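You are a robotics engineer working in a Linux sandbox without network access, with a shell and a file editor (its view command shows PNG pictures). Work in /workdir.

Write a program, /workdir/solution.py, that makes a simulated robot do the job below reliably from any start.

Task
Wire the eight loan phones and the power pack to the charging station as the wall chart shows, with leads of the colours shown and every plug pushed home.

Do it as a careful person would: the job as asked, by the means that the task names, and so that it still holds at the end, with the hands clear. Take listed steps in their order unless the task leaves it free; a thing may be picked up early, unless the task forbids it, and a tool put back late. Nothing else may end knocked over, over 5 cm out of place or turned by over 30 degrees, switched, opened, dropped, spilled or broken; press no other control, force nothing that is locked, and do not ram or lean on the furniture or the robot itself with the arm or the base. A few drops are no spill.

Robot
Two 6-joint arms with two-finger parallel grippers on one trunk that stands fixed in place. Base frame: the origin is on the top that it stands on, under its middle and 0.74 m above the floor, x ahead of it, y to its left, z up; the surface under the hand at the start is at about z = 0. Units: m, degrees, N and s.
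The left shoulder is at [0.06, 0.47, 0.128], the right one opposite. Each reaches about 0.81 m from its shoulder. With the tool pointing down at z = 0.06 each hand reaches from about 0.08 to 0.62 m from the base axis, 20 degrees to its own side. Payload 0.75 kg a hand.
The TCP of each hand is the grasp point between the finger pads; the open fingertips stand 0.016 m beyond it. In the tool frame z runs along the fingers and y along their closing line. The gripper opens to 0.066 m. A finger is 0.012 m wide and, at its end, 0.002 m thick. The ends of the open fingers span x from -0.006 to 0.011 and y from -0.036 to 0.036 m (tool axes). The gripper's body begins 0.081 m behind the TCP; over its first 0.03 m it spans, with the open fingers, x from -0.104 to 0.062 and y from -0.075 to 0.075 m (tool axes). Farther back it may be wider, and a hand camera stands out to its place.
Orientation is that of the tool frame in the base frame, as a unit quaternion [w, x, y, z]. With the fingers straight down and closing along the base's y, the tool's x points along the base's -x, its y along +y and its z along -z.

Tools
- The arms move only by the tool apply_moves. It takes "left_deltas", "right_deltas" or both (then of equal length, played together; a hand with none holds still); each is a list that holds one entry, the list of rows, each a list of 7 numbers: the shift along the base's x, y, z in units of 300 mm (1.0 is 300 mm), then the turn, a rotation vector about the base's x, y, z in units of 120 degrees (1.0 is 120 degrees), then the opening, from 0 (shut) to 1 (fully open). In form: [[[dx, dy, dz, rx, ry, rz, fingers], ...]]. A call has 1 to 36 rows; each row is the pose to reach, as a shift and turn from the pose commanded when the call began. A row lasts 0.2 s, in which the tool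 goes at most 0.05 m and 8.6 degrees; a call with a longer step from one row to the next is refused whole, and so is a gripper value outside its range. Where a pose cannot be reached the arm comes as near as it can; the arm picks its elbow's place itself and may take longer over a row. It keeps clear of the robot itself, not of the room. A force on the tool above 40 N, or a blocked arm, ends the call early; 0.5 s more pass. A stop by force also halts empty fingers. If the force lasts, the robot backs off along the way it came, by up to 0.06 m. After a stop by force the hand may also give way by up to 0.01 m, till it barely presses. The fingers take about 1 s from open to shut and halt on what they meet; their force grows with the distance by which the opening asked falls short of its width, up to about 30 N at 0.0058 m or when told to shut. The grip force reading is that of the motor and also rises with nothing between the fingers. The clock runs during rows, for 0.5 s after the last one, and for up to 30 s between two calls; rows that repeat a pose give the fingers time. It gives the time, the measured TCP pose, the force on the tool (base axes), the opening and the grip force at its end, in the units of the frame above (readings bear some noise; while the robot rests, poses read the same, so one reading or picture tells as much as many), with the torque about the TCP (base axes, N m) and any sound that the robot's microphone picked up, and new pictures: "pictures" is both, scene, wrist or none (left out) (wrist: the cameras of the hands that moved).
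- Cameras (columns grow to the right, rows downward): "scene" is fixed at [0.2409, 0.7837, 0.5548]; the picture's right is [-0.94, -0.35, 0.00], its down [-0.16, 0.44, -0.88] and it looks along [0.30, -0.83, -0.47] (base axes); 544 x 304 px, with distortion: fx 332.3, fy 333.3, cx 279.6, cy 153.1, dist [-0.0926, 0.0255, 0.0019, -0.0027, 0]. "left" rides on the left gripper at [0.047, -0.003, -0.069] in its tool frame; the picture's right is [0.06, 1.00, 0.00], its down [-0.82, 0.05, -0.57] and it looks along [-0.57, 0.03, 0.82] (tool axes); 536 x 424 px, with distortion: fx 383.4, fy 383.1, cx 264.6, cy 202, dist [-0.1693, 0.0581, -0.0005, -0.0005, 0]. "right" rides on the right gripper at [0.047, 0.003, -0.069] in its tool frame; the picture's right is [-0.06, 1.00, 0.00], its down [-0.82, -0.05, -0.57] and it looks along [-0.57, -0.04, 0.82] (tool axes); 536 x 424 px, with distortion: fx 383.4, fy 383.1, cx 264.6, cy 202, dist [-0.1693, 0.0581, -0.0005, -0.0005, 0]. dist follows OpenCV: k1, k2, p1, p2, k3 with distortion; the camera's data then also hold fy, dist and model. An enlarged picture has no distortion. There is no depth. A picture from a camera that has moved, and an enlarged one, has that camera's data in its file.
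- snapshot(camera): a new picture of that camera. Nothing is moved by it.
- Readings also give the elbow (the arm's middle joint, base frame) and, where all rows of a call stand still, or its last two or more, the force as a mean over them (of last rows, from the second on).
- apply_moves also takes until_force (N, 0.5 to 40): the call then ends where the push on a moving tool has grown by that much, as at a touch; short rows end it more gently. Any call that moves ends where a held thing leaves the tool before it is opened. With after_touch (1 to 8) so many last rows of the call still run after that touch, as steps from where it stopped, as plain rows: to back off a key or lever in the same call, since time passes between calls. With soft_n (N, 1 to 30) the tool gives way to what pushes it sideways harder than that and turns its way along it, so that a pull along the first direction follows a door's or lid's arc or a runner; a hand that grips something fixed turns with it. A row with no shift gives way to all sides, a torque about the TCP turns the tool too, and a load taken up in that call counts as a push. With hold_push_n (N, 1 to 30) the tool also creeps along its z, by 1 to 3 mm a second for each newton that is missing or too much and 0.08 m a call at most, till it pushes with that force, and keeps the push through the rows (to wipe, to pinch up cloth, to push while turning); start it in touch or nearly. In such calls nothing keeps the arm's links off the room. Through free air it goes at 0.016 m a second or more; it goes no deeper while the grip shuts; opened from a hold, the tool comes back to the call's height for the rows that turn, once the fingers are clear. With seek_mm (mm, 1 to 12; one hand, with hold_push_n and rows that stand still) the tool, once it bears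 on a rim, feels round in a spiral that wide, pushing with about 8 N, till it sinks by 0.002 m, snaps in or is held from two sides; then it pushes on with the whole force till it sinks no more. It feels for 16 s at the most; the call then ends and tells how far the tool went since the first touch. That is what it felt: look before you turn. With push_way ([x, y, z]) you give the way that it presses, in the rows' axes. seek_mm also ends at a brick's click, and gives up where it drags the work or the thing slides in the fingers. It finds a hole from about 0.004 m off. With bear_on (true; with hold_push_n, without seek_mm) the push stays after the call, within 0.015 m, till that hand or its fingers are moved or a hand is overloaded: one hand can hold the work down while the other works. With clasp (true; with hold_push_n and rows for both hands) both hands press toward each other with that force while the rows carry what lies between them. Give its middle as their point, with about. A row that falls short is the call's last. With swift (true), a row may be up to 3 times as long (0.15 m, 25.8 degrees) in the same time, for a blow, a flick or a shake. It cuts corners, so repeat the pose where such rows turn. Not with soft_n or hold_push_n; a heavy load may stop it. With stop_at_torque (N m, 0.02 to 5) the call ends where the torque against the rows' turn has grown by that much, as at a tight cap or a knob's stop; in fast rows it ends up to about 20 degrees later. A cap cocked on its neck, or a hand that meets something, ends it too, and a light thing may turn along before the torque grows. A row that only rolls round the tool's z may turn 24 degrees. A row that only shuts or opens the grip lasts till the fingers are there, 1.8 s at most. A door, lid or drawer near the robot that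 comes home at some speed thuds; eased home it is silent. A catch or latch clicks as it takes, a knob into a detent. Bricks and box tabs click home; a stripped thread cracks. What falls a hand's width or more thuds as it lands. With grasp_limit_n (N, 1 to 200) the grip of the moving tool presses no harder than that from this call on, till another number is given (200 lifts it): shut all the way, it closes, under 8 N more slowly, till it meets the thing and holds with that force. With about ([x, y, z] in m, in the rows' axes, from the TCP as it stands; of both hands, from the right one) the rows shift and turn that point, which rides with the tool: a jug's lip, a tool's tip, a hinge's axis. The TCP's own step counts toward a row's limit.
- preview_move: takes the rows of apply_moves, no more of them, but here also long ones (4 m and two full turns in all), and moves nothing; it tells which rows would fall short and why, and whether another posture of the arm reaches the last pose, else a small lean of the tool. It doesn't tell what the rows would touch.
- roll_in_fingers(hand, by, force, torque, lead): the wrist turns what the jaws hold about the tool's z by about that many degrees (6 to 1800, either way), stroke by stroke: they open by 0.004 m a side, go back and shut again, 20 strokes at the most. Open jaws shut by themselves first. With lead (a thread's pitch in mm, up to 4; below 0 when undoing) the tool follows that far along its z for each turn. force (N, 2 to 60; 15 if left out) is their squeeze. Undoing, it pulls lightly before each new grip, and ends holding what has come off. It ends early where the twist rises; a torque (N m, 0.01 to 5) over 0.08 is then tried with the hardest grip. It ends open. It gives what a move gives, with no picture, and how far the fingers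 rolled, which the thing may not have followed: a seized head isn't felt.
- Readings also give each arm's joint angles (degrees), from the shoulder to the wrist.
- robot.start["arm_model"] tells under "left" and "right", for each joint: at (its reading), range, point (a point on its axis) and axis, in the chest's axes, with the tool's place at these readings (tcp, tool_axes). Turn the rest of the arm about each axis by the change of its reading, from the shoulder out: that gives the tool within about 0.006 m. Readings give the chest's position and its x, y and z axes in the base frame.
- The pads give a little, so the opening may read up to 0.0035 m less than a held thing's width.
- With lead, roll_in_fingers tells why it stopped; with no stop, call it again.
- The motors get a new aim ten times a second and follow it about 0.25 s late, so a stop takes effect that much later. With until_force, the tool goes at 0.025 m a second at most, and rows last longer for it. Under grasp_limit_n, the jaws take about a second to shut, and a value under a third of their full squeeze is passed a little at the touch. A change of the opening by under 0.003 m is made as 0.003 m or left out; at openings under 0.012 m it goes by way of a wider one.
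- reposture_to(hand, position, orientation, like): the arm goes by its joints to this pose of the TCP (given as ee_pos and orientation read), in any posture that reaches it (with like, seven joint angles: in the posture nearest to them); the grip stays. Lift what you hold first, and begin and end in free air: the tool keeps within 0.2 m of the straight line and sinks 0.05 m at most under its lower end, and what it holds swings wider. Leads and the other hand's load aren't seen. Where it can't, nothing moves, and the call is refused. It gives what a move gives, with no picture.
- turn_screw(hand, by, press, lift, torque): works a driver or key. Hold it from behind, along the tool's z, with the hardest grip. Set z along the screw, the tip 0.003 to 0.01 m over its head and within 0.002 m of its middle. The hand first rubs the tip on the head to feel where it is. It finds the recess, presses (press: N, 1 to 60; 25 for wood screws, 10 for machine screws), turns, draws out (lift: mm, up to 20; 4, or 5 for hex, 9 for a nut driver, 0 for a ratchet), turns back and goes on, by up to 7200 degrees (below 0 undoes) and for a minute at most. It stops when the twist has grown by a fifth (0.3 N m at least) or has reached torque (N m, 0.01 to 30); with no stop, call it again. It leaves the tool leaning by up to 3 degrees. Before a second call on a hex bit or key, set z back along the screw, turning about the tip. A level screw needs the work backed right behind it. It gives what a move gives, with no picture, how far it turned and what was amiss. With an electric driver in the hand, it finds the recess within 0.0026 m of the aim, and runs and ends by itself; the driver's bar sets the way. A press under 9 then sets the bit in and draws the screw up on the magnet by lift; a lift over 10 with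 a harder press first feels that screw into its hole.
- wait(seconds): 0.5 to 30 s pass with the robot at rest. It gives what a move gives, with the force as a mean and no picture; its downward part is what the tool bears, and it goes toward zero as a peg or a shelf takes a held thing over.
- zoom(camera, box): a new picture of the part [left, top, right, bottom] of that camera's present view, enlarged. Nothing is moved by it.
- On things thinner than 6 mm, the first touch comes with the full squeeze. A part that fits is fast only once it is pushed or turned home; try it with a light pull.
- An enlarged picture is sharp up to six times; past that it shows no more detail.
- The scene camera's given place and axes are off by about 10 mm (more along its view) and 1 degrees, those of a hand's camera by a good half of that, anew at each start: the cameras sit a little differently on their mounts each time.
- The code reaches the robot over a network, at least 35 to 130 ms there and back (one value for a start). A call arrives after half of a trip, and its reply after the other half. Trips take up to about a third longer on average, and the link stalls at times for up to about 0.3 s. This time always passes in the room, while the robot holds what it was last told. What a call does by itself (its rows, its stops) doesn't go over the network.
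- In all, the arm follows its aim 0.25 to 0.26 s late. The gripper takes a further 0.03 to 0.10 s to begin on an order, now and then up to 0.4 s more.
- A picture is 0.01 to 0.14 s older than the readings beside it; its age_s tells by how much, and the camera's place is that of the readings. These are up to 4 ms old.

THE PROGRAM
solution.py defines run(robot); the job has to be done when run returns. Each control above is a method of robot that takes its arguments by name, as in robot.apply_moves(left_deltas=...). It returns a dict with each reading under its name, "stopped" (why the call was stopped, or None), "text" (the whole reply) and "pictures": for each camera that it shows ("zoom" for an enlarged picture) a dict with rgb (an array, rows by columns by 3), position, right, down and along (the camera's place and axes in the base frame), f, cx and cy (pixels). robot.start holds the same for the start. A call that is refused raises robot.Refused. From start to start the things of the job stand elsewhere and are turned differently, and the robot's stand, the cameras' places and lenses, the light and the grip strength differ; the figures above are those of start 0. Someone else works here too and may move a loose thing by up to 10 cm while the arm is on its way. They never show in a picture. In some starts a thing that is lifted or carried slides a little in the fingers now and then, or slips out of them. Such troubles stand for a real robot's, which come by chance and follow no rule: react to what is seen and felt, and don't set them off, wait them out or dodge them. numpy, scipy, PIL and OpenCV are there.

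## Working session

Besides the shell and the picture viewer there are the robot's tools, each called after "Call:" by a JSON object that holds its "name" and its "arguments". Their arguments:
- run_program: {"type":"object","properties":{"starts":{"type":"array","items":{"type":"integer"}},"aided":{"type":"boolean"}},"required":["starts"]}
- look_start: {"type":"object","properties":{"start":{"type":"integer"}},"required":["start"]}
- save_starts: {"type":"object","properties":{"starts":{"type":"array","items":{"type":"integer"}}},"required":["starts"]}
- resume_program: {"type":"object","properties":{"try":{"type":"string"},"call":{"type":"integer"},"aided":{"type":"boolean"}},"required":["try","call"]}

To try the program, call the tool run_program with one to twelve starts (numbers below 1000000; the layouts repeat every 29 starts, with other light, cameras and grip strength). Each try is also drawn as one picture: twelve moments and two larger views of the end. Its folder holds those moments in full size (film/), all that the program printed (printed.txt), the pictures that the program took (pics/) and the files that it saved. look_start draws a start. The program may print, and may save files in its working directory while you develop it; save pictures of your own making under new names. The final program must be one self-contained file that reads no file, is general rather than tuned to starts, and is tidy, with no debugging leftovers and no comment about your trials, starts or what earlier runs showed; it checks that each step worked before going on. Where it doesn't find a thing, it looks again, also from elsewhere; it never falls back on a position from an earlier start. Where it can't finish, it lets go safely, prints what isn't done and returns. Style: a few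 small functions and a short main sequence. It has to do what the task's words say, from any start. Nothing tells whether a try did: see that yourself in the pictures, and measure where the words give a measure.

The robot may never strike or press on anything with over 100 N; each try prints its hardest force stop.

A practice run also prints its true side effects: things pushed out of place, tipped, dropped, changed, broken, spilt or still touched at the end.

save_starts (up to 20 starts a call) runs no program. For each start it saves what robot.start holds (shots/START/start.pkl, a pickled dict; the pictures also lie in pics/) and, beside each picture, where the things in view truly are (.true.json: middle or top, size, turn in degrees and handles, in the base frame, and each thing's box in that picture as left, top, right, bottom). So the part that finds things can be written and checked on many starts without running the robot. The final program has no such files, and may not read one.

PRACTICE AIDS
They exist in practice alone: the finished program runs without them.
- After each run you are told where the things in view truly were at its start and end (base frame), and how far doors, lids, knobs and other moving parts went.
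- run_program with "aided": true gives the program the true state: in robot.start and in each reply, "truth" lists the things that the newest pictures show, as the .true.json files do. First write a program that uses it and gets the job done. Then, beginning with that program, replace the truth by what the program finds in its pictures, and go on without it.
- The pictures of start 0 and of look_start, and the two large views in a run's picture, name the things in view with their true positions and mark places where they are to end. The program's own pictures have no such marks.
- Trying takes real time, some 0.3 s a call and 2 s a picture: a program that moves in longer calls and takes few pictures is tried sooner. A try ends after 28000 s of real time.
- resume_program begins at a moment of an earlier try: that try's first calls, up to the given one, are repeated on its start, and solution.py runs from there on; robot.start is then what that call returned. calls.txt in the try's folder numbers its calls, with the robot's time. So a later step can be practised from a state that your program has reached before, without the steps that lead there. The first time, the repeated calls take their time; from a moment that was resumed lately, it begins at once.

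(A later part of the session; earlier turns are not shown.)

```bash
cd /workdir; cat src/b_arm.py src/c_station.py
```

```text
# ---------------------------------------------------------------- arms

OPEN = 66 * MM
FINGERTIP = np.array([8.6 * MM, OPEN / 2, 15.3 * MM])   # an open finger's corner on the camera's side
STIFFNESS = np.array([150.0, 130.0, 250.0, 40.0, 65.0, 40.0])   # of the joints, N m per radian


class Trouble(Exception):
    """A step did not work."""


class Arm:
    """Kinematics, calibration and state of one arm; q are the joint angles as the motors read them."""

    def __init__(self, name, start):
        model, joints = start["arm_model"][name], [0, 1, 3, 4, 5, 6]
        chest = frame(np.transpose(start["chest axes"]), start["chest position"])
        self.name, self.side = name, 1 if name == "left" else -1
        self.zero = np.radians(model["at"])[joints]
        self.limits = np.radians(model["range"])[joints]
        self.points = carry(chest, np.array(model["point"])[joints])
        self.axes = [chest[:3, :3] @ axis / norm(axis) for axis in np.array(model["axis"])[joints]]
        self.tip = chest @ frame(Rotation.from_matrix(np.transpose(model["tool_axes"])).as_matrix(), model["tcp"])
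        self.read(start)
        self.aim = self.q + self.strain
        self.mount = inv(self.forward(self.q)[0]) @ told_pose(start["pictures"][name])
        self.stand, self.sights, self.fingertips, self.opening = np.eye(4), [], None, OPEN
        self.drift = np.zeros(2)   # how far, in millimetres, to aim beside a mouth to hit it
        self.correct(np.zeros(18))
        self.sight = View(self, start["pictures"][name])

    def correct(self, error):
        self.error, self.offsets = error, error[:6]
        self.camera, self.base = self.mount @ twist(error[6:12]), self.stand @ twist(error[12:])

    def forward(self, q):
        """The tool's pose, and each joint's place and axis, in the robot's frame."""
        T, points, axes = np.eye(4), [], []
        for point, axis, angle in zip(self.points, self.axes, q - self.zero):
            points.append(T[:3, :3] @ point + T[:3, 3])
            axes.append(T[:3, :3] @ axis)
            R = cv2.Rodrigues(axis * angle)[0]
            T = T @ frame(R, point - R @ point)
        return T @ self.tip, np.array(points), np.array(axes)

    def jacobian(self, q):
        T, points, axes = self.forward(q)
        return T, np.vstack([np.cross(axes, T[:3, 3] - points).T, axes.T])

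    def inverse(self, pose, q):
        """The readings, near q, at which the tool truly has this pose; None where it is out of reach."""
        pose = inv(self.base) @ pose
        for _ in range(25):
            T, J = self.jacobian(q + self.offsets)
            miss = gap(T, pose)
            if abs(miss).max() < 1e-5:
                return q if ((q > self.limits[:, 0] + 3 * DEG) & (q < self.limits[:, 1] - 3 * DEG)).all() else None
            step = np.linalg.solve(J.T @ J + 1e-6 * np.eye(6), J.T @ miss)
            q = q + step * min(1, 0.4 / abs(step).max())
        return None

    def sag(self, q):
        """How far the joints give under the part of the arm's weight that the motors do not make up for."""
        T, points, axes = self.forward(q)
        loads = (points[2], 2, 0.67), (points[4], 3, 2.87), (T[:3, 3], 6, 1.73)   # place, joints before it, newtons
        return sum(-load * np.cross(axes, place - points)[:, 2] * (np.arange(6) < n) for place, n, load in loads) / STIFFNESS

    def play(self, q):
        """How far friction lets each joint trail its aim."""
        return np.array([0.14, 0.28, 0.44, 0.11, 0.22, 0.08]) * DEG + [0, 0.85, 0, 0, 0, 0] * abs(self.sag(q))

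    def follow(self, told):
        T, J = self.jacobian(self.q)
        weight = np.array([10, 10, 10, 1, 1, 1]) ** 2   # the position is told more finely than the angles
        self.q = self.q + np.linalg.solve(J.T * weight @ J + 0.1 * np.eye(6), J.T * weight @ gap(T, told))

    def read(self, reply):
        get = lambda key: np.array(reply[f"{self.name}_{key}"], float)
        self.q = np.radians(np.delete(get("joint angles"), 2))
        self.follow(frame(Rotation.from_quat(np.roll(get("orientation"), -1)).as_matrix(), get("ee_pos")))
        self.width, self.force = float(get("width")), get("ft_force")
        _, points, axes = self.forward(self.q)
        torque = np.r_[np.cross(axes[:3], points[4] - points[:3]) @ self.force, axes[3:] @ get("moment")]
        self.strain = 0.3 * self.sag(self.q) - torque / STIFFNESS

    def tool_at(self, q):
        return self.base @ self.forward(q + self.offsets)[0]

    @property
    def tool(self):
        return self.tool_at(self.q)

    @property
    def shoulder(self):
        return carry(self.base, self.points[1])

    def raised(self):
        """The tool's pose straight above, high enough to clear all that is on the table."""
        return shift(z=max(0.14 - self.tool[2, 3], 0)) @ self.tool

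    def reaches(self, pose):
        """Whether the tool gets to a pose with a bent elbow and clear of the robot's own feet."""
        q = self.inverse(pose, self.zero)
        back = carry(inv(self.base) @ pose, (0.03, 0, -0.1))
        feet = norm(back[:2] - [(0, 0), self.points[0, :2]], axis=1)
        return q is not None and q[2] > 30 * DEG and abs(q[4]) > 12 * DEG and (feet > (0.12 * (back[2] < 0.25), 0.17)).all()

    def course(self, poses, pace):
        """Joint angles, one set a row, that lead the tool through the poses."""
        course, q, here = [], self.q, self.tool
        for pose in poses:
            way = gap(here, pose)
            low = min(here[2, 3], pose[2, 3]) < 0.05   # close to the table the hand goes gently
            rows = int(max(norm(way[:3]) / (min(pace, 15 * MM) if low else pace), norm(way[3:]) / (6.5 * DEG))) + 1
            for row in range(1, rows + 1):
                q = self.inverse(moved(here, way * row / rows), q)
                if q is None:
                    raise Trouble(f"out of the {self.name} arm's reach")
                course.append(q)
            here = pose
        return course

    def ahead(self, course):
        """Aims that run ahead of a course by as much as the joints will trail."""
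        aims, lead = [], np.zeros(6)
        for last, q in zip([self.q] + course, course):
            lead = np.clip((q - last) / (0.03 * DEG), -1, 1) if norm(q - last) > 1e-6 else lead
            aims.append(q + self.play(q) * lead)
        return aims

    def rows(self, aims):
        start, *poses = [self.forward(aim - self.sag(aim))[0] for aim in [self.aim] + aims]
        scale = np.repeat([0.3, 120 * DEG], 3)
        return [[[*map(float, gap(start, pose) / scale), float(self.opening / OPEN)] for pose in poses]]


class Rig:
    """Both arms, their cameras and the microphone."""

    def __init__(self, robot):
        self.robot, self.heard = robot, ""
        self.arms = self.left, self.right = Arm("left", robot.start), Arm("right", robot.start)

    def call(self, control, **arguments):
        try:
            reply = getattr(self.robot, control)(**arguments)
        except self.robot.Refused as refusal:
            raise Trouble(f"refused: {refusal}")
        self.heard += "".join(line for line in reply["text"].splitlines() if "heard" in line)
        return reply

    def send(self, aims):
        """Plays each arm's list of joint aims; tells whether all of them ran."""
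        length = max(map(len, aims.values()))
        for first in range(0, length, 36):
            part = {arm: (rows + rows[-1:] * length)[first:min(first + 36, length)] for arm, rows in aims.items()}
            reply = self.call("apply_moves", **{f"{arm.name}_deltas": arm.rows(rows) for arm, rows in part.items()})
            cut = bool(reply["stopped"]) or "out of reach" in reply["text"]
            for arm in self.arms:
                arm.read(reply)
                arm.aim = arm.q + arm.strain if cut else part.get(arm, [arm.aim])[-1]
            if cut:
                return False
        return True

    def move(self, paths, pace=30 * MM):
        """Leads each arm's tool through its poses, going at most pace in a row."""
        if not self.send({arm: arm.ahead(arm.course(poses, pace)) for arm, poses in paths.items()}):
            raise Trouble("a move was cut short")

    def grip(self, arm, opening):
        arm.opening = opening
        self.send({arm: [arm.aim]})

    def look(self, arm, points=None, margin=8 * MM):
        """A new picture from a hand's camera, enlarged about the points if any are given."""
        if points is None:
            picture = self.call("snapshot", camera=arm.name)["pictures"][arm.name]
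        else:
            points, size = np.array(points)[:, None] + margin * np.r_[np.eye(3), -np.eye(3)], np.array(arm.sight.grey.shape[::-1])
            pixels = arm.sight.project(points.reshape(-1, 3), arm.tool @ arm.camera)
            half = size * min((np.ptp(pixels, axis=0) / size).max(), 1) / 2
            middle = np.clip((pixels.min(0) + pixels.max(0)) / 2, half, size - half)
            picture = self.call("zoom", camera=arm.name, box=[int(side) for side in np.r_[middle - half, middle + half]])["pictures"]["zoom"]
        arm.follow(told_pose(picture) @ inv(arm.mount))
        return View(arm, picture)

    def rest(self, arm):
        """Takes an empty hand up and out of the way."""
        rest = arm.base @ shift(0.3, arm.side * 0.4, 0.24) @ hand(0)
        if norm(gap(arm.tool, rest)[:3]) > 0.03:
            self.move({arm: [arm.raised(), rest]}, 40 * MM)

    def make_room(self, arm):
        self.rest(self.left if arm is self.right else self.right)


# ---------------------------------------------------------------- the station, and calibrating the arms on it
# All poses are in the station's frame: origin on the table under port 5, x into the station, y to the left.

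BAYS = range(1, 9)
PORT = (19, 11), lambda u, v: -block(u, v, 13.2, 5.6)
SOCKET = (16, 9), lambda u, v: 0.4 * block(u, v, 10.9, 5.1) - 1.4 * block(u, v, 9.5, 3.7)
JACK = (14, 12), lambda u, v: -disc(u, v, 6.5)
VOLTS = (18, 8), lambda u, v: -lettering(u, v, "5V", 13.2, 6, 12)
LABEL = (39, 25), lambda u, v: block(u, v, 30, 15.5) - 0.35 * block(u, v, 25, 8)


def numeral(bay, scale=1):
    return (23 * scale, 23 * scale), lambda u, v: lettering(u, v, str(bay), 12 * scale, 17.5 * scale)


def at_bay(bay, x, y, z):
    return shift(x * MM, ((5 - bay) * 68 + y) * MM, z * MM)


def port_pose(bay):
    return at_bay(bay, 0, 0, 28)


def phone_pose(bay):
    return at_bay(bay, 49.95, 0, 67.6)


DC_IN = at_bay(8, 0, -58, 28)
MARKS = [(DC_IN @ UPRIGHT, JACK)] + [mark for bay in BAYS for mark in (
    (port_pose(bay) @ UPRIGHT, PORT), (phone_pose(bay) @ UPRIGHT, SOCKET),
    (at_bay(bay, 0.43, 0.66, 10.25) @ UPRIGHT, VOLTS), (at_bay(bay, 90.45, 0, 75.2) @ LYING, LABEL))]


def fit_camera(view, prior, points, pixels, sigma, scale):
    """Moves a view's pose so that the points fall on their pixels; gives the misses and the covariance."""
    miss = lambda x: (view.project(points, prior @ twist(x)) - pixels).ravel() / 0.3
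    x, spread = solve(miss, gap(np.eye(4), inv(prior) @ view.pose), sigma, np.geomspace(scale * 8, scale, 6))
    view.pose = prior @ twist(x)
    return norm(miss(x).reshape(-1, 2), axis=1) * 0.3, spread


def find_numerals(view):
    """Sets a view's pose, and its arm's stand, roughly by the row of numerals on the station's top."""
    step, best = 1.25 * MM, (0, None)
    patterns = [numeral(bay)[1](*grid((23, 23), step / MM)) for bay in BAYS]
    for yaw in np.arange(-20, 21, 4) * DEG:
        plane = shift(0.42, 0, 0.046) @ turn(z=yaw) @ LYING
        patch = view.flat(view.grey, plane, (1.0, 0.5), step)
        votes = sum(np.roll(ndimage.maximum_filter(np.maximum(correlate(patch, pattern) - 0.5, 0), (9, 15)),
                            round((5 - bay) * 68 * MM / step), 1) for bay, pattern in zip(BAYS, patterns))
        votes = cv2.GaussianBlur(votes, (0, 0), 2)
        if votes.max() > best[0]:
            v, u = (np.unravel_index(votes.argmax(), votes.shape) - np.array(votes.shape) // 2) * step
            best = votes.max(), plane @ shift(u, v) @ inv(LYING) @ shift(-0.0136, 0, -0.046)
    if best[0] < 0.45:
        return False
    view.pose, view.arm.stand = inv(best[1]) @ view.pose, inv(best[1])
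    planes = {bay: at_bay(bay, 13.6, 0.3, 46) @ LYING for bay in BAYS}
    seen = [(planes[bay][:3, 3], view.project(point)) for bay in BAYS
            for point, score in [spot(view, planes[bay], numeral(bay), 14 * MM)] if score > 0.6]
    if len(seen) >= 2:
        fit_camera(view, view.pose, *map(np.array, zip(*seen)), [0.004] * 3 + [0.005] * 3, 10)
    return len(seen) >= 2


def sight_station(view, reaches):
    """Finds the camera's pose from the station's marks and adds it to the arm's sights."""
    prior = view.pose
    for reach in reaches:
        seen = [(plane[:3, 3], view.project(point)) for plane, mark in MARKS
                for point, score in [spot(view, plane, mark, reach * MM)] if score > 0.62]
        if len(seen) < 5:
            return False
        miss, spread = fit_camera(view, prior, *map(np.array, zip(*seen)), [0.01] * 3 + [0.05] * 3, reach / 2)
    if (miss < 1).sum() < max(5, 0.6 * len(seen)):
        return False
    spread = spread + np.diag([0.25 * MM] * 3 + [0.05 * DEG] * 3) ** 2
    view.arm.sights.append((view.q, view.pose, inv(np.linalg.cholesky(spread))))
    return True


def sight_fingertips(views):
    """Finds the corners of the open fingers, which stay dark in all views of one camera."""
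    light = np.max([view.grey / np.percentile(view.grey, 90) for view in views], 0)
    parts, corners = ndimage.label(ndimage.binary_opening(light < 0.55))[0], []
    for side, edge in ((1, parts[:, 0]), (-1, parts[:, -1])):
        v, u = np.nonzero(parts == np.bincount(edge)[1:].argmax() + 1)
        tip = (side * u - v).argmax()
        corners.append((u[tip], v[tip]))
    corners = cv2.cornerSubPix(np.minimum(light, 0.8), np.float32(corners), (9, 9), (2, 2), (3, 20, 0.01))
    views[0].arm.fingertips = corners


def calibrate(arm):
    """Fits the joint offsets, the camera's mount and the arm's base to all that its camera has seen."""
    def misses(error):
        arm.correct(error)
        parts = [weight @ gap(np.eye(4), inv(arm.tool_at(q) @ arm.camera) @ seen) for q, seen, weight in arm.sights]
        if arm.fingertips is not None:
            parts += list((arm.sight.project([FINGERTIP * (1, -1, 1), FINGERTIP], arm.camera) - arm.fingertips) / 0.7)
        return np.concatenate(parts)

    sigma = np.r_[np.array([1, 1, 1, 3, 2, 3]) * DEG, [5 * MM] * 3, [0.6 * DEG] * 3, 0.2, 0.2, 3 * MM, 0.004, 0.004, 0.3]
    arm.correct(solve(misses, arm.error, sigma, [100, 10, 3])[0])


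def find_station(rig):
    for x, y, pitch in ((0.24, 0.15, 0), (0.3, 0.13, 10), (0.2, 0.2, -10)):
        rig.move({arm: [shift(x, arm.side * y, 0.19) @ hand(pitch * DEG)] for arm in rig.arms if not arm.sights})
        for arm in rig.arms:
            if not arm.sights and find_numerals(view := rig.look(arm)) and sight_station(view, (12, 5, 2)):
                calibrate(arm)
        if all(arm.sights for arm in rig.arms):
            return
    raise Trouble("the charging station was not found")


def survey_station(rig):
    """Finds the station and calibrates both arms by looking at it from several sides."""
    find_station(rig)
    views = []
    for x, y_left, y_right, z, yaw, pitch, roll in (
            (-70, 230, -50, 135, -22, 5, 8), (-110, 240, -70, 85, 0, 30, 0), (-60, 170, -150, 125, 22, 25, -10),
            (-85, 40, -240, 75, 0, 18, 0), (-170, 30, -250, 65, 20, 20, 0), (-80, 90, -200, 140, 15, 30, 12),
            (-80, 140, -140, 80, -20, 0, 0), (-170, 280, -40, 65, -25, 20, 0), (-160, 200, -180, 65, 5, 25, 0)):
        rig.move({arm: [shift(x * MM, y * MM, z * MM) @ turn(z=yaw * DEG) @ turn(x=roll * DEG) @ hand(pitch * DEG)]
                  for arm, y in zip(rig.arms, (y_left, y_right))})
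        for arm in rig.arms:
            views.append(rig.look(arm))
            if sight_station(views[-1], (10, 4, 2)):
                calibrate(arm)
    for arm in rig.arms:
        sight_fingertips([view for view in views if view.arm is arm])
        calibrate(arm)


# ---------------------------------------------------------------- the wall chart and the power pack

RING = (14, 14), lambda u, v: disc(u, v, 8) - disc(u, v, 6.6)


def colour_shares(rgb, white):
    """How far each cell of a flat picture stands out from its grey ground as red, black or white.

    White is that share lighter than the ground."""
    ground = cv2.medianBlur(rgb.astype("B"), 51) + np.float32(1)
    r, g, b = np.moveaxis(rgb / ground, -1, 0)
    shares = {"red": (r - g) / 0.7, "white": (b - 1) / np.clip(255 / ground[..., 2] - 1, 0.1, white),
              "black": (0.9 - np.maximum(r, 1.3 * r - 0.3 * g)) / 0.55}
    return {colour: np.clip(2 * share - 0.5, 0, 1) for colour, share in shares.items()}


def find_chart(views):
    """The chart's pose from its row of numerals: origin at the 5, axes as the station's."""
    chart = shift(0.296, -0.02, 0.126)
    for reach in (70 * MM, 20 * MM):
        seen = [(view, bay, view.project(point)) for view in views for bay in BAYS
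                for point, score in [spot(view, chart @ at_bay(bay, 0, 0, 0) @ UPRIGHT, numeral(bay, 2.5), reach)] if score > 0.6]
        if len(seen) < 5:
            return None
        miss = lambda x: np.concatenate([view.project((chart @ twist(x) @ at_bay(bay, 0, 0, 0))[:3, 3]) - pixel for view, bay, pixel in seen])
        chart = chart @ twist(solve(miss, np.zeros(6), [0.05, 0.05, 0.02, 0.003, 0.003, 0.1], [30, 10, 5, 2, 2])[0])
    return chart


def hues(views, poses):
    """The colour at each pose, from the view that has it nearest to its middle."""
    colours = []
    for pose in poses:
        view = min(views, key=lambda view: abs(view.project(pose[:3, 3]) - view.centre)[0])
        colours.append(np.log(np.median(view.flat(view.rgb, pose, (0.03, 0.01), MM), axis=(0, 1)) + 20))
    return np.array(colours) - np.mean(colours, axis=0)


def trace_chart(views, chart):
    """For each port: the bay of the phone that the chart joins to it, the line's colour and how much of the line shows."""
    colours, along = ("red", "white"), np.linspace(0.05, 0.95, 40)
    shown = np.zeros((2, 8, 8, len(along)))
    for view in views:
        band = view.flat(view.rgb, chart @ shift(z=0.096) @ UPRIGHT, (0.641, 0.081), MM)
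        board = cv2.erode(cv2.medianBlur(band[..., 0].astype("B"), 15), np.ones((21, 21))) > 0.4 * band[..., 0].max()
        shares = {colour: cv2.dilate(share * board, np.ones((5, 7))) for colour, share in colour_shares(band, 0.25).items()}
        for k, port, box in np.ndindex(2, 8, 8):
            line = np.c_[322 + 67.5 * (box - 4 + (port - box) * along), 40 + 71 * (along - 0.5)]
            shown[k, port, box] = np.maximum(shown[k, port, box], sample(shares[colours[k]], line[None])[0])
    shown = shown.mean(3)
    boxes = hues(views, [chart @ at_bay(bay, 0, 0, 168) @ UPRIGHT for bay in BAYS])
    phones = hues(views, [at_bay(bay, 130, 0, 75) @ LYING for bay in BAYS])
    bays = linear_sum_assignment(norm(boxes[:, None] - phones, axis=2))[1] + 1
    return [(int(bays[box]), colours[shown[:, port, box].argmax()], shown[:, port, box].max())
            for port, box in zip(*linear_sum_assignment(-shown.max(0)))]


def read_chart(rig):
    for aside, z in ((0, 0.19), (-0.03, 0.2), (0.03, 0.18)):
        rig.move({arm: [shift(-0.08, y + aside, z) @ hand(45 * DEG)] for arm, y in zip(rig.arms, (0.15, -0.12))})
        views = [rig.look(arm) for arm in rig.arms]
        if (chart := find_chart(views)) is not None:
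            lines = trace_chart(views, chart)
            note("chart", None, text=str([(a, b, round(c, 2).item()) for a, b, c in lines]))
            if min(shown for _, _, shown in lines) > 0.55:
                return [(port, bay, colour) for port, (bay, colour, _) in zip(BAYS, lines)]
    raise Trouble("the wall chart could not be read")


def sight_pack(view):
    """The pose of the pack's socket, found by the yellow lettering above it; None if it does not show."""
    u, v = grid((0.32, 0.24), MM / 2)
    r, g, b = np.moveaxis(view.flat(view.rgb, shift(0, -0.415, 0.047), (0.32, 0.24), MM / 2), -1, 0)
    yellow = (g > 1.5 * b + 10) & (r > 1.5 * b + 10)
    words, count = ndimage.label(cv2.dilate(yellow.astype("B"), np.ones((21, 21))))
    for word in range(1, count + 1):
        points = np.c_[u[yellow & (words == word)], v[yellow & (words == word)] - 0.415]
        if len(points) > 100:
            spread, axes = np.linalg.eigh(np.cov(points.T))
            facing = turn(z=np.arctan(axes[1, 0] / axes[0, 0]))
            point, score = spot(view, shift(*points.mean(0), 0.028) @ facing @ UPRIGHT, RING, 6 * MM)
            if 0.012 < spread[1] ** 0.5 < 0.017 and score > 0.5:
                return shift(*view.at_height(point, 0.028)) @ facing
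    return None


def find_pack(rig):
    arm = rig.right
    rig.make_room(arm)
    arm.opening = OPEN
    for x, y in ((-0.07, -0.365), (-0.12, -0.43), (-0.02, -0.41), (-0.15, -0.35)):
        rig.move({arm: [arm.raised(), shift(x, y, 0.15) @ hand(10 * DEG)]})
        socket = sight_pack(view := rig.look(arm))
        note("pack", view, at=None if socket is None else gap(np.eye(4), socket) / U)
        if socket is not None:
            return socket
    raise Trouble("the power pack was not found")
```

```bash
cd /workdir; cat src/d_plugs.py src/e_table.py
```

```text
# ---------------------------------------------------------------- plugs
# A plug's frame: origin on its axis where the metal pin leaves the body, x along the pin.

class Kind:
    """A plug's shape: the sizes of its body and pin and the radius of the body's edges, in millimetres."""

    def __init__(self, name, body, pin, radius):
        self.name, self.body, self.pin, self.radius = name, np.array(body) * MM, np.array(pin) * MM, radius * MM
        signs = np.array(list(itertools.product((-1, 1), repeat=3)))
        ways = np.array([way / norm(way) for way in itertools.product(range(4), repeat=3) if max(way) == 3])
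        corners = signs[:, None] * (self.body / 2 + radius * MM * (ways - 1))
        self.middle = np.array([-self.body[0] / 2, 0, 0])
        self.solid = corners.reshape(-1, 3) + self.middle


WIDE = Kind("wide", (24.9, 15.95, 8.8), (9, 12, 4.5), 1.8)
NARROW = Kind("narrow", (23, 12.45, 7.25), (6.6, 8.3, 2.5), 1.8)
BARREL = Kind("barrel", (25.6, 10.1, 10.1), (10, 5.5, 5.5), 4)


def tone(rgb, colour):
    """An image in which leads of this colour are lighter than all around them."""
    r, g, b = np.moveaxis(rgb, -1, 0)
    return {"red": r - g, "white": np.minimum(g, b), "black": -60 * np.log(r + g + b + 15)}[colour]


def outline(view, pose, kind, gripped=False, count=100):
    """Points of a plug's body along its outline in a view, but for what the fingers cover, and the normals there."""
    pixels = view.project(carry(pose, kind.solid))
    hull = cv2.convexHull(pixels.astype("f"), returnPoints=False).ravel()
    hull = np.r_[hull, hull[0]]
    sides = np.diff(pixels[hull], axis=0)
    run = np.r_[0, norm(sides, axis=1).cumsum()]
    at = (np.arange(count) + 0.5) * run[-1] / count
    points, sides = np.array([np.interp(at, run, c) for c in kind.solid[hull].T]).T, sides[np.searchsorted(run, at) - 1]
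    bare = ~(gripped & (abs(points - kind.middle)[:, 0] < kind.body[0] / 2 - kind.radius - 0.7 * MM))
    return points[bare], (sides[:, ::-1] * (1, -1) / norm(sides, axis=1)[:, None])[bare]


def fit_outline(view, colour, kind, prior, sigma, reach, gripped=False):
    """Moves a plug's pose, by up to reach millimetres, till its outline lies on a view's sharp edges.

    Also gives the share of the outline that does."""
    unit = view.focal[0] * MM / norm(prior[:3, 3] - view.pose[:3, 3])   # pixels to the millimetre
    blur = lambda width: cv2.GaussianBlur(tone(view.rgb, colour), (0, 0), width * unit)
    coarse, fine = [np.dstack(np.gradient(blur(0.8) - blur(width))[::-1]) * unit for width in (0.3, 0.15)]
    slides, trials = np.dstack(grid((2 * reach, 2 * reach), 0.4)).reshape(-1, 2), []
    for tilt, yaw in itertools.product(np.linspace(-3, 3, 7), np.linspace(-2, 2, 5)):
        pose = prior @ turn(y=tilt * sigma[4], z=yaw * sigma[5])
        points, normals = outline(view, pose, kind, gripped)
        pixels = view.project(carry(pose, points)) + unit * slides[:, None]
        scores = np.sqrt(np.clip((sample(coarse, pixels) * normals).sum(2), 0, 40)).mean(1) * (1 - 0.01 * tilt ** 2)
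        trials.append((scores.max(), points, pixels[scores.argmax()]))
    _, points, pixels = max(trials, key=lambda trial: trial[0])
    x = solve(lambda x: (view.project(carry(prior @ twist(x), points)) - pixels).ravel() / unit, np.zeros(6), sigma, [9, 9])[0]
    for reach in (1.5, 1, 0.6):
        points, normals = outline(view, prior @ twist(x), kind, gripped)
        pixels, steps = view.project(carry(prior @ twist(x), points)), np.arange(-reach, reach, 0.02)
        fall = (sample(fine, pixels[:, None] + unit * steps[:, None] * normals[:, None]) * normals[:, None]).sum(2)
        fall = ndimage.gaussian_filter1d(fall, 4, axis=1)
        fall = abs(fall) if colour == "black" else fall   # shadows and fingers can be darker still
        found, sharp = steps[fall.argmax(1)], (fall.max(1) > 15) & view.inside(pixels, reach * unit)
        miss = lambda x: (((view.project(carry(prior @ twist(x), points)) - pixels) * normals).sum(1) / unit - found) * sharp / 0.12
        x = solve(miss, x, sigma, reach * np.array([3, 2, 1.5]))[0]
    return prior @ twist(x), (sharp & (abs(miss(x)) < 2)).mean()


# ---------------------------------------------------------------- leads on the table

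KINDS = {"red": (WIDE, NARROW), "white": (WIDE, NARROW), "black": (BARREL,)}
STATION_BOX = np.array(list(itertools.product((-0.002, 0.2), (-0.29, 0.306), (0, 0.076))))


@dataclasses.dataclass(eq=False)
class Plug:
    """A loose plug; crowding is the area, in square millimetres, of other things on it and close beside it."""
    colour: str
    kind: Kind
    pose: np.ndarray
    crowding: float = 0.0

    def distance(self, pose):
        return norm((self.pose - pose)[:2, 3])


@functools.cache
def footprint(kind, yaw):
    """A plug's body and the start of its cable from above, one cell to the millimetre."""
    (u, v), (length, width, _) = grid((70, 70), 1), kind.body / MM
    x, y = u * np.cos(yaw) + v * np.sin(yaw), v * np.cos(yaw) - u * np.sin(yaw)
    inside = lambda x, length, width: np.clip(length / 2 - abs(x), 0, 1) * np.clip(width / 2 - abs(y), 0, 1)
    return np.float32(inside(x, length, width) + inside(x + length / 2 + 9, 20, 4.5))


class Table:
    """What was last seen on the table: the loose plugs, and maps with one cell to the millimetre."""

    MIDDLE, SIZE = shift(-0.15, 0), (0.6, 1.12)

    def __init__(self):
        blank = np.zeros(grid(self.SIZE, MM)[0].shape, "f")
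        self.plugs, self.known, self.shares = [], blank.copy(), {colour: blank.copy() for colour in KINDS}
        self.origin = np.array(blank.shape[::-1]) // 2 - self.MIDDLE[:2, 3] / MM

    def cell(self, points):
        return points[..., :2] / MM + self.origin

    def patch(self, image, pose, x, y):
        """A map's cells within ranges, in millimetres, of a pose's x and y."""
        u, v = np.meshgrid(np.arange(*x), np.arange(*y))
        return sample(image, self.cell(carry(pose, np.dstack([u, v, 0 * u]) * MM)))

    def match(self, shares, colour):
        """The plugs whose footprints show in the maps."""
        votes = np.pad(shares[colour] + np.minimum(sum(shares.values()), 1) - 1, 35, constant_values=-1)
        rows, cols = 2 * np.array(np.nonzero(cv2.blur(shares[colour], (13, 13))[::2, ::2] > 0.5))
        trials = list(itertools.product(KINDS[colour], np.arange(-180, 180, 6) * DEG))
        shapes = np.array([footprint(*trial) for trial in trials])
        scores = np.tensordot(np.lib.stride_tricks.sliding_window_view(votes, (71, 71))[rows, cols], shapes, ((1, 2), (1, 2)))
        while scores.max(initial=0) > 140:
            at, best = np.unravel_index(scores.argmax(), scores.shape)
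            (kind, yaw), (x, y) = trials[best], ((cols[at], rows[at]) - self.origin) * MM
            yield Plug(colour, kind, shift(x, y, kind.body[2] / 2) @ turn(z=yaw) @ shift(*-kind.middle))
            way = (cols - cols[at] + 1j * (rows - rows[at])) * np.exp(-1j * yaw)
            scores[np.hypot(way.real / 28, way.imag / 11) < 1] = 0

    def update(self, view, sockets):
        """Takes in a view from above; gives the loose plugs in it."""
        rgb = view.flat(view.rgb, self.MIDDLE @ shift(z=6 * MM), self.SIZE, MM)
        ground = np.percentile(view.rgb, 70, axis=(0, 1))
        bulky = ndimage.distance_transform_edt(rgb[..., 0] < 0.5 * ground[0]) > 11
        seen = np.float32(ndimage.distance_transform_edt(~bulky) > 14)
        cv2.fillConvexPoly(seen, cv2.convexHull(np.int32(self.cell(view.at_height(STATION_BOX, 6 * MM)))), 0)
        rgb[seen == 0] = ground
        shares = {colour: share * seen for colour, share in colour_shares(rgb, 0.5).items()}
        for colour in KINDS:
            self.shares[colour] = np.where(seen, shares[colour], self.shares[colour])
        self.known = np.maximum(self.known, seen)
        seated = [shift(*view.at_height(carry(socket.pose, socket.kind.middle), 6 * MM)) for socket in sockets if socket.filled]
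        shows = lambda plug, margin: self.patch(seen, plug.pose, (-34 - margin, -2), (-9 - margin, 10 + margin)).all()
        found = [plug for colour in KINDS for plug in self.match(shares, colour)
                 if shows(plug, 0) and all(norm(carry(plug.pose, plug.kind.middle) - pose[:3, 3]) > 11 * MM for pose in seated)]
        for plug in found:
            side = plug.kind.body[1] / MM / 2
            taken = sum(shares.values())
            plug.crowding = sum(self.patch(image, plug.pose, (-26, 2), y).sum() for image, y in (
                (taken, (side + 2.5, side + 9)), (taken, (-side - 8.5, -side - 2)), (taken - shares[plug.colour], (2 - side, side - 2))))
        self.plugs = found + [old for old in self.plugs if not shows(old, 4) and all(new.distance(old.pose) > 0.01 for new in found)]
        note("table", view, _plugs=[(p.colour, p.kind.name, p.pose, p.crowding) for p in found])
        return found

    def lift(self, plug):
        """Forgets the lead of a plug that is taken off the table."""
        share = self.shares[plug.colour]
        parts = np.float32(ndimage.label(cv2.dilate(share, np.ones((7, 7))) > 0.5)[0])
        part = lambda plug: self.patch(parts, plug.pose, (-16, -8), (-2, 3)).max()
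        share[parts == part(plug)] = 0
        self.plugs = [other for other in self.plugs if other is not plug]

    def clutter(self, poses):
        """How much a lead would lie on, were it laid down with its first plug at each pose."""
        taken = sum(self.shares.values()) + 1 - self.known
        behind = taken - 0.97 * (1 - self.known)
        return np.array([10 * self.patch(taken, pose, (-35, 15), (-22, 23)).sum() + self.patch(taken, pose, (-100, 15), (-60, 15)).sum()
                         + self.patch(behind, pose, (-170, -100), (-55, 10)).sum() for pose in poses])
```

```bash
cd /workdir; cat src/f_handling.py src/g_job.py
```

```text
# ---------------------------------------------------------------- handling plugs

HANG = 0.275   # a lead whose one plug is held this high hangs clear of the others


@dataclasses.dataclass(eq=False)
class Socket:
    """A socket; its pose is that of a plug pushed home in it."""
    name: str
    colour: str
    kind: Kind
    mark: tuple
    pose: np.ndarray
    filled: bool = False


def overhead(arm, x, y, distance=0.29):
    """A tool pose at which the camera looks at a place on the table from as nearly above as the arm can."""
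    for lean in range(0, 60, 5):
        tool = shift(x, y) @ hand((lean - 35) * DEG) @ shift(*-carry(arm.camera, (0, 0, distance)))
        if arm.reaches(tool):
            return tool
    raise Trouble(f"out of the {arm.name} camera's sight")


def hold(kind, pitch, clearance=0.0):
    """The tool's pose, in a lying plug's frame, that holds it with the fingertips so far off the table."""
    return shift(3 * MM - kind.body[0], 0, clearance - kind.body[2] / 2) @ hand(pitch) @ shift(*-FINGERTIP * (1, 0, 1))


def choose_hand(rig, kind, poses):
    """An arm, and a lean of its fingers, with which it reaches a plug in all these poses."""
    for arm in sorted(rig.arms, key=lambda arm: max(norm(pose[:3, 3] - arm.shoulder) for pose in poses)):
        for pitch in np.array([22, 27, 32, 36, 12, 0, -10]) * DEG:
            if all(arm.reaches(pose @ shift(x, 0, z) @ hold(kind, pitch)) for pose in poses for x, z in ((0.01, 0), (-0.03, 0.04))):
                return arm, pitch
    raise Trouble("out of both arms' reach")


def aloft(arm, pose, held):
    """A tool pose that has a held plug at this place, tilted no more than the arm's reach demands."""
    way = np.cross(pose[:3, 3] - arm.shoulder, (0, 0, 1))
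    for tilt in np.array([0, 10, 20, 30, 40, 50, 60, -15, -30]) * DEG:
        tool = moved(pose, np.r_[0, 0, 0, tilt * way / norm(way)]) @ inv(held)
        if arm.reaches(tool):
            return tool
    raise Trouble(f"too high for the {arm.name} arm")


class Grip:
    """One plug in one hand, from the table to where it is to go; held is its pose in the tool's frame."""

    def __init__(self, rig, plug, goal):
        self.rig, self.colour, self.kind = rig, plug.colour, plug.kind
        self.arm, self.pitch = choose_hand(rig, plug.kind, [plug.pose, goal])
        self.held = None

    @property
    def pose(self):
        return self.arm.tool @ self.held

    def fit(self, view, pose, sigma, reach, gripped):
        pose, share = fit_outline(view, self.colour, self.kind, pose, np.repeat([MM, DEG], 3) * sigma, reach, gripped)
        note("fit", view, colour=self.colour, kind=self.kind.name, pose=pose, share=share)
        if share < 0.4:
            raise Trouble(f"the {self.colour} {self.kind.name} plug is not where it should be")
        return pose

    def take(self, pose, clearance=0.0):
        """Looks closely at the plug and grips it; tells whether the grip is good enough to push it home."""
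        rig, arm, kind = self.rig, self.arm, self.kind
        around = hold(kind, self.pitch, clearance)
        rig.make_room(arm)
        arm.opening = 40 * MM
        rig.move({arm: [arm.raised(), pose @ shift(-0.03, 0, 0.09) @ around, pose @ shift(-0.02, 0, 0.036) @ around]}, 40 * MM)
        pose = self.fit(rig.look(arm, carry(pose, kind.solid), 15 * MM), pose, (5, 5, 1.5, 6, 7, 6), 8, False)
        middle = carry(pose, kind.middle)
        level = shift(*middle[:2], max(middle[2] - MM, kind.body[2] / 2)) @ turn(z=heading(pose)) @ shift(*-kind.middle)
        note("lies", None, at=gap(np.eye(4), pose) / U, pitch=self.pitch / DEG, arm=arm.name)
        arm.opening = kind.body[1] + 10 * MM
        rig.move({arm: [level @ shift(-0.002, 0, 0.016) @ around, level @ around, level @ around]}, 8 * MM)
        note("down", None, miss=gap(level @ around, arm.tool) / U)
        if norm(gap(level @ around, arm.tool)[:3]) > 8 * MM:
            raise Trouble("something is in the fingers' way")
        rig.grip(arm, 0)
        if arm.width < 5 * MM:
            raise Trouble("the fingers missed the plug")
        aside = inv(arm.tool) @ pose
        centred = shift(aside[0, 3], 0, aside[2, 3]) @ turn(y=np.arctan2(-aside[2, 0], aside[0, 0]))
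        self.held = centred
        note("grasp", None, width=arm.width / MM, inhand=gap(np.eye(4), hold(kind, self.pitch) @ self.held) / U)
        askew = gap(np.eye(4), hold(kind, self.pitch) @ self.held @ shift(*kind.middle)) - np.r_[kind.middle, 0, 0, 0]
        return abs(arm.width + MM - kind.body[1]) < MM and abs(askew[0]) < 4 * MM and askew[2] > -3.5 * MM and abs(askew[4]) < 12 * DEG

    def go(self, poses, pace=30 * MM):
        self.rig.move({self.arm: [aloft(self.arm, pose, self.held) for pose in poses]}, pace)

    def swing(self, landing):
        """Lifts the whole lead clear and lets it down again, till its other plug lies beside the landing pose."""
        self.go([shift(z=0.03) @ self.pose], 12 * MM)
        above = lambda pose, z: shift(0, 0, z - pose[2, 3]) @ pose
        self.go([above(self.pose, HANG), above(landing, HANG), above(landing, 0.16), above(landing, 0.06)], 25 * MM)

    def release(self):
        rig, arm = self.rig, self.arm
        rig.send({arm: [(arm.aim + arm.q) / 2, arm.q]})
        rig.grip(arm, self.kind.body[1] + 10 * MM)
        rig.move({arm: [arm.tool @ shift(z=-0.03)]}, 15 * MM)

    def sight(self, socket):
        """Looks at the held plug and the socket together; gives the plug's pose at which its pin touches the mouth."""
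        arm, kind, pose = self.arm, self.kind, socket.pose
        view = self.rig.look(arm, np.r_[carry(self.pose, kind.solid), [pose[:3, 3]]])
        before = self.pose
        self.held = inv(arm.tool) @ self.fit(view, self.pose, (1, 1, 1, 2, 4, 1.5), 5, True)
        point, score = spot(view, pose @ UPRIGHT, socket.mark, 4 * MM)
        note("sight", None, slip=gap(before, self.pose) / U, port=None if point is None else carry(inv(pose), point) / MM, score=score)
        if score < 0.55:
            raise Trouble(f"{socket.name} does not show")
        return frame(pose[:3, :3], point) @ shift(-kind.pin[0])

    def push(self, poses, forces):
        """Leads the plug through nearby poses, one a row, pushing along its pin with the forces."""
        arm, aims = self.arm, []
        course = [arm.course([pose @ inv(self.held)], 30 * MM)[-1] for pose in poses]
        for q, aim, force in zip(course, arm.ahead(course), forces):
            T, J = arm.jacobian(q + arm.offsets)
            plug = T @ self.held
            aims.append(aim + J.T @ np.r_[plug[:3, 0], np.cross((plug - T)[:3, 3], plug[:3, 0])] * force / STIFFNESS)
        self.rig.send({arm: aims})

    def press(self, mouth, aside):
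        """Feels for the mouth at one place and, if the pin enters, pushes till it snaps home; gives where it first got to."""
        at = lambda depth: mouth @ shift(depth * MM, *aside * MM)
        where = lambda: (inv(mouth) @ self.pose)[:3, 3] / MM
        self.push([at(depth) for depth in (-9, -4.5, -2.5, -1, 0.5, 0.8, 1.1, 1.4)], (0, 0, 0, 0, 0, 2, 5, 8))
        first = where()
        note("peck", None, aside=aside, at=first, force=self.arm.force)
        for force, entered in (12, 0.8), (16, 2.5), (20, 3.5), (23, 3.5), (26, 3.5):
            depth = where()[0]
            if "snap" in self.rig.heard or not entered < depth < 14 or norm(where()[1:]) > 3:
                break
            self.push([at(depth + 1), at(depth + 2)], (force - 2, force))
            note("push", None, F=force, at=where(), force=self.arm.force)
        return first

    def insert(self, socket):
        standoff = socket.pose @ shift(-self.kind.pin[0] - 14 * MM)
        self.rig.heard = ""
        for aside in (0, 0), (0, 0), (0, -1), (0, 1), (1, 0), (-1, 0), (0, -2), (0, 2):
            self.rig.send({self.arm: [(self.arm.aim + self.arm.q) / 2] + self.arm.ahead(self.arm.course([standoff @ inv(self.held)], 10 * MM))})
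            first = self.press(self.sight(socket), aside + self.arm.drift)
            if "snap" in self.rig.heard:
                socket.filled = True
                note("SEATED", None, name=socket.name)
                return
            self.arm.drift = np.clip(self.arm.drift + 0.4 * np.clip(aside - first[1:], -2, 2), -2, 2)
        raise Trouble(f"the plug did not go into {socket.name}")


# ---------------------------------------------------------------- the job

class Job:
    """Wires the leads one by one from left to right, clearing the table before each port first."""

    def __init__(self, rig, chart):
        self.rig, self.table, self.random = rig, Table(), np.random.default_rng(0)
        self.leads = [(Socket(f"port {port}", colour, WIDE, PORT, port_pose(port)),
                       Socket(f"the phone in bay {bay}", colour, NARROW, SOCKET, phone_pose(bay))) for port, bay, colour in chart]
        self.leads.append((Socket("DC IN", "black", BARREL, JACK, DC_IN), Socket("the power pack", "black", BARREL, RING, None)))
        self.sockets = [socket for lead in self.leads for socket in lead]

    def look(self, x, y):
        """Looks down on a place with the nearer hand; gives the loose plugs there."""
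        rig = self.rig
        arm = min(rig.arms, key=lambda arm: abs(arm.shoulder[1] - y) + 0.3 * abs(arm.tool[1, 3] - y))
        rig.make_room(arm)
        if arm.tool[2, 3] < 0.1:
            rig.move({arm: [arm.raised()]})
        arm.opening = OPEN
        rig.move({arm: [overhead(arm, x, y)]}, 40 * MM)
        return self.table.update(rig.look(arm), self.sockets)

    def survey(self):
        rig = self.rig
        for arm in rig.arms:
            arm.opening = OPEN
        for places in (0.08, -0.34), (0.21, -0.2), (0.35, -0.06):
            rig.move({arm: [arm.raised(), overhead(arm, -0.16, y)] for arm, y in zip(rig.arms, places)}, 40 * MM)
            for arm in rig.arms:
                self.table.update(rig.look(arm), self.sockets)

    def free_place(self, plug, arms):
        """A clear place behind the finished leads where one of the arms can lay a lead down."""
        places = [shift(x, y, plug.kind.body[2] / 2) @ turn(z=yaw) for x in (-0.18, -0.2, -0.23)
                  for y in np.arange(-0.42, 0.42, 0.015) for yaw in (-0.5, 0, 0.5) if abs(y - plug.pose[1, 3]) < 0.3]
        for place in np.array(places)[np.argsort(self.table.clutter(places) + [500 * plug.distance(place) for place in places])]:
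            if any(all(arm.reaches(place @ shift(x, 0, z) @ hold(plug.kind, pitch)) for x, z in ((0.01, 0), (-0.04, 0.04))) for arm, pitch in arms):
                return place
        raise Trouble("there is no room to lay a lead down")

    def lay_aside(self, grip, plug):
        self.table.lift(plug)
        place = self.free_place(plug, [(grip.arm, grip.pitch)])
        note("PARK", None, colour=plug.colour, kind=plug.kind.name, at=gap(np.eye(4), place) / U)
        grip.swing(place)
        grip.go([shift(z=MM) @ place], 12 * MM)
        grip.release()
        self.table.plugs.append(Plug(plug.colour, plug.kind, place))

    def clear_way(self, socket):
        """Lays aside the other leads that lie before a socket; gives the plug that is to go into it."""
        lane = socket.pose[1, 3]
        in_way = lambda plug: plug.pose[0, 3] > -0.16 and -0.1 < plug.pose[1, 3] - lane < 0.08
        for _ in range(6):
            self.look(-0.13, lane - 0.03)
            plugs = [plug for plug in self.table.plugs if plug.kind is not NARROW]
            chosen = min((plug for plug in plugs if plug.colour == socket.colour), default=None,
                         key=lambda plug: plug.distance(socket.pose) + 0.05 * (plug.pose[0, 3] < -0.16) - in_way(plug))
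            others = [plug for plug in plugs if in_way(plug) and plug is not chosen and not plug.colour == socket.colour == "black"]
            if not others:
                break
            other = min(others, key=lambda plug: plug.crowding)
            grip = Grip(self.rig, other, other.pose)
            grip.take(other.pose)
            self.lay_aside(grip, other)
        if chosen is None:
            self.survey()
            raise Trouble(f"no loose {socket.colour} lead was found")
        return chosen

    def first_end(self, socket, landing):
        plug = self.clear_way(socket)
        if plug.distance(socket.pose @ shift(-0.13, -0.03)) > 0.11:
            near = [other for other in self.look(*plug.pose[:2, 3] - (0.04, 0)) if (other.colour, other.kind) == (plug.colour, plug.kind)]
            if not near:
                raise Trouble(f"a {plug.colour} lead has been moved")
            plug = min(near, key=lambda other: other.distance(plug.pose))
        grip = Grip(self.rig, plug, socket.pose)
        if not grip.take(plug.pose):
            self.lay_aside(grip, plug)
            raise Trouble("the plug had to be laid down again")
        self.table.lift(plug)
        grip.swing(landing @ shift(0, 0.045))
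        grip.go([socket.pose @ shift(-0.05, -0.015, 0.005), socket.pose @ shift(-0.035)], 15 * MM)
        grip.insert(socket)
        grip.release()

    def second_end(self, socket, landing):
        if socket.mark is RING:
            socket.pose = find_pack(self.rig)
        plugs = [plug for plug in self.look(landing[0, 3] - 0.05, landing[1, 3]) if (plug.colour, plug.kind) == (socket.colour, socket.kind)]
        if not plugs:
            raise Trouble("the lead's other end was not found")
        plug = min(plugs, key=lambda plug: plug.distance(landing))
        note("landed", None, off=gap(landing, plug.pose) / U, crowding=plug.crowding)
        grip = Grip(self.rig, plug, socket.pose)
        if not grip.take(plug.pose):
            grip.go([shift(z=0.03) @ grip.pose, shift(z=socket.kind.body[2] / 2 + MM) @ landing], 12 * MM)
            grip.release()
            raise Trouble("the plug had to be laid down again")
        over = socket.pose @ shift(-0.035, 0, 0.03)
        grip.go([shift(-0.01, 0, 0.04) @ grip.pose, shift(-0.01, 0, over[2, 3]) @ grip.pose, over])
        grip.insert(socket)
        grip.release()

    def let_go(self):
        """After trouble: sets down what is held and gets the hands clear."""
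        for arm in self.rig.arms:
            if arm.opening < 5 * MM:
                self.rig.send({arm: [(arm.aim + arm.q) / 2, arm.q]})
                if arm.width > 5 * MM and arm.tool[2, 3] > 0.03:
                    back = shift(min(-0.09 - arm.tool[0, 3], 0)) @ arm.tool
                    self.rig.move({arm: [back, shift(0, -0.04, 0.024 - back[2, 3]) @ back]})
                self.rig.grip(arm, 30 * MM)
            self.rig.move({arm: [arm.raised()]}, 12 * MM)

    def connect(self, first, second):
        landing = first.pose @ shift(-0.07, -0.07, -first.pose[2, 3])
        if second.mark is RING:
            landing = landing @ shift(-0.03)
        for _ in range(4):
            try:
                if not first.filled:
                    self.first_end(first, landing)
                if not second.filled:
                    self.second_end(second, landing)
                return
            except Trouble as trouble:
                print(f"{first.name} to {second.name}: {trouble}")
                note("TROUBLE", None, text=str(trouble))
                self.let_go()


def run(robot):
    rig = Rig(robot)
    survey_station(rig)
    job = Job(rig, read_chart(rig))
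    job.survey()
    for lead in job.leads:
        note("checkpoint", None, _job=job)
        job.connect(*lead)
    job.survey()
    for arm in rig.arms:
        rig.rest(arm)
    print("not done:", [socket.name for socket in job.sockets if not socket.filled])
```

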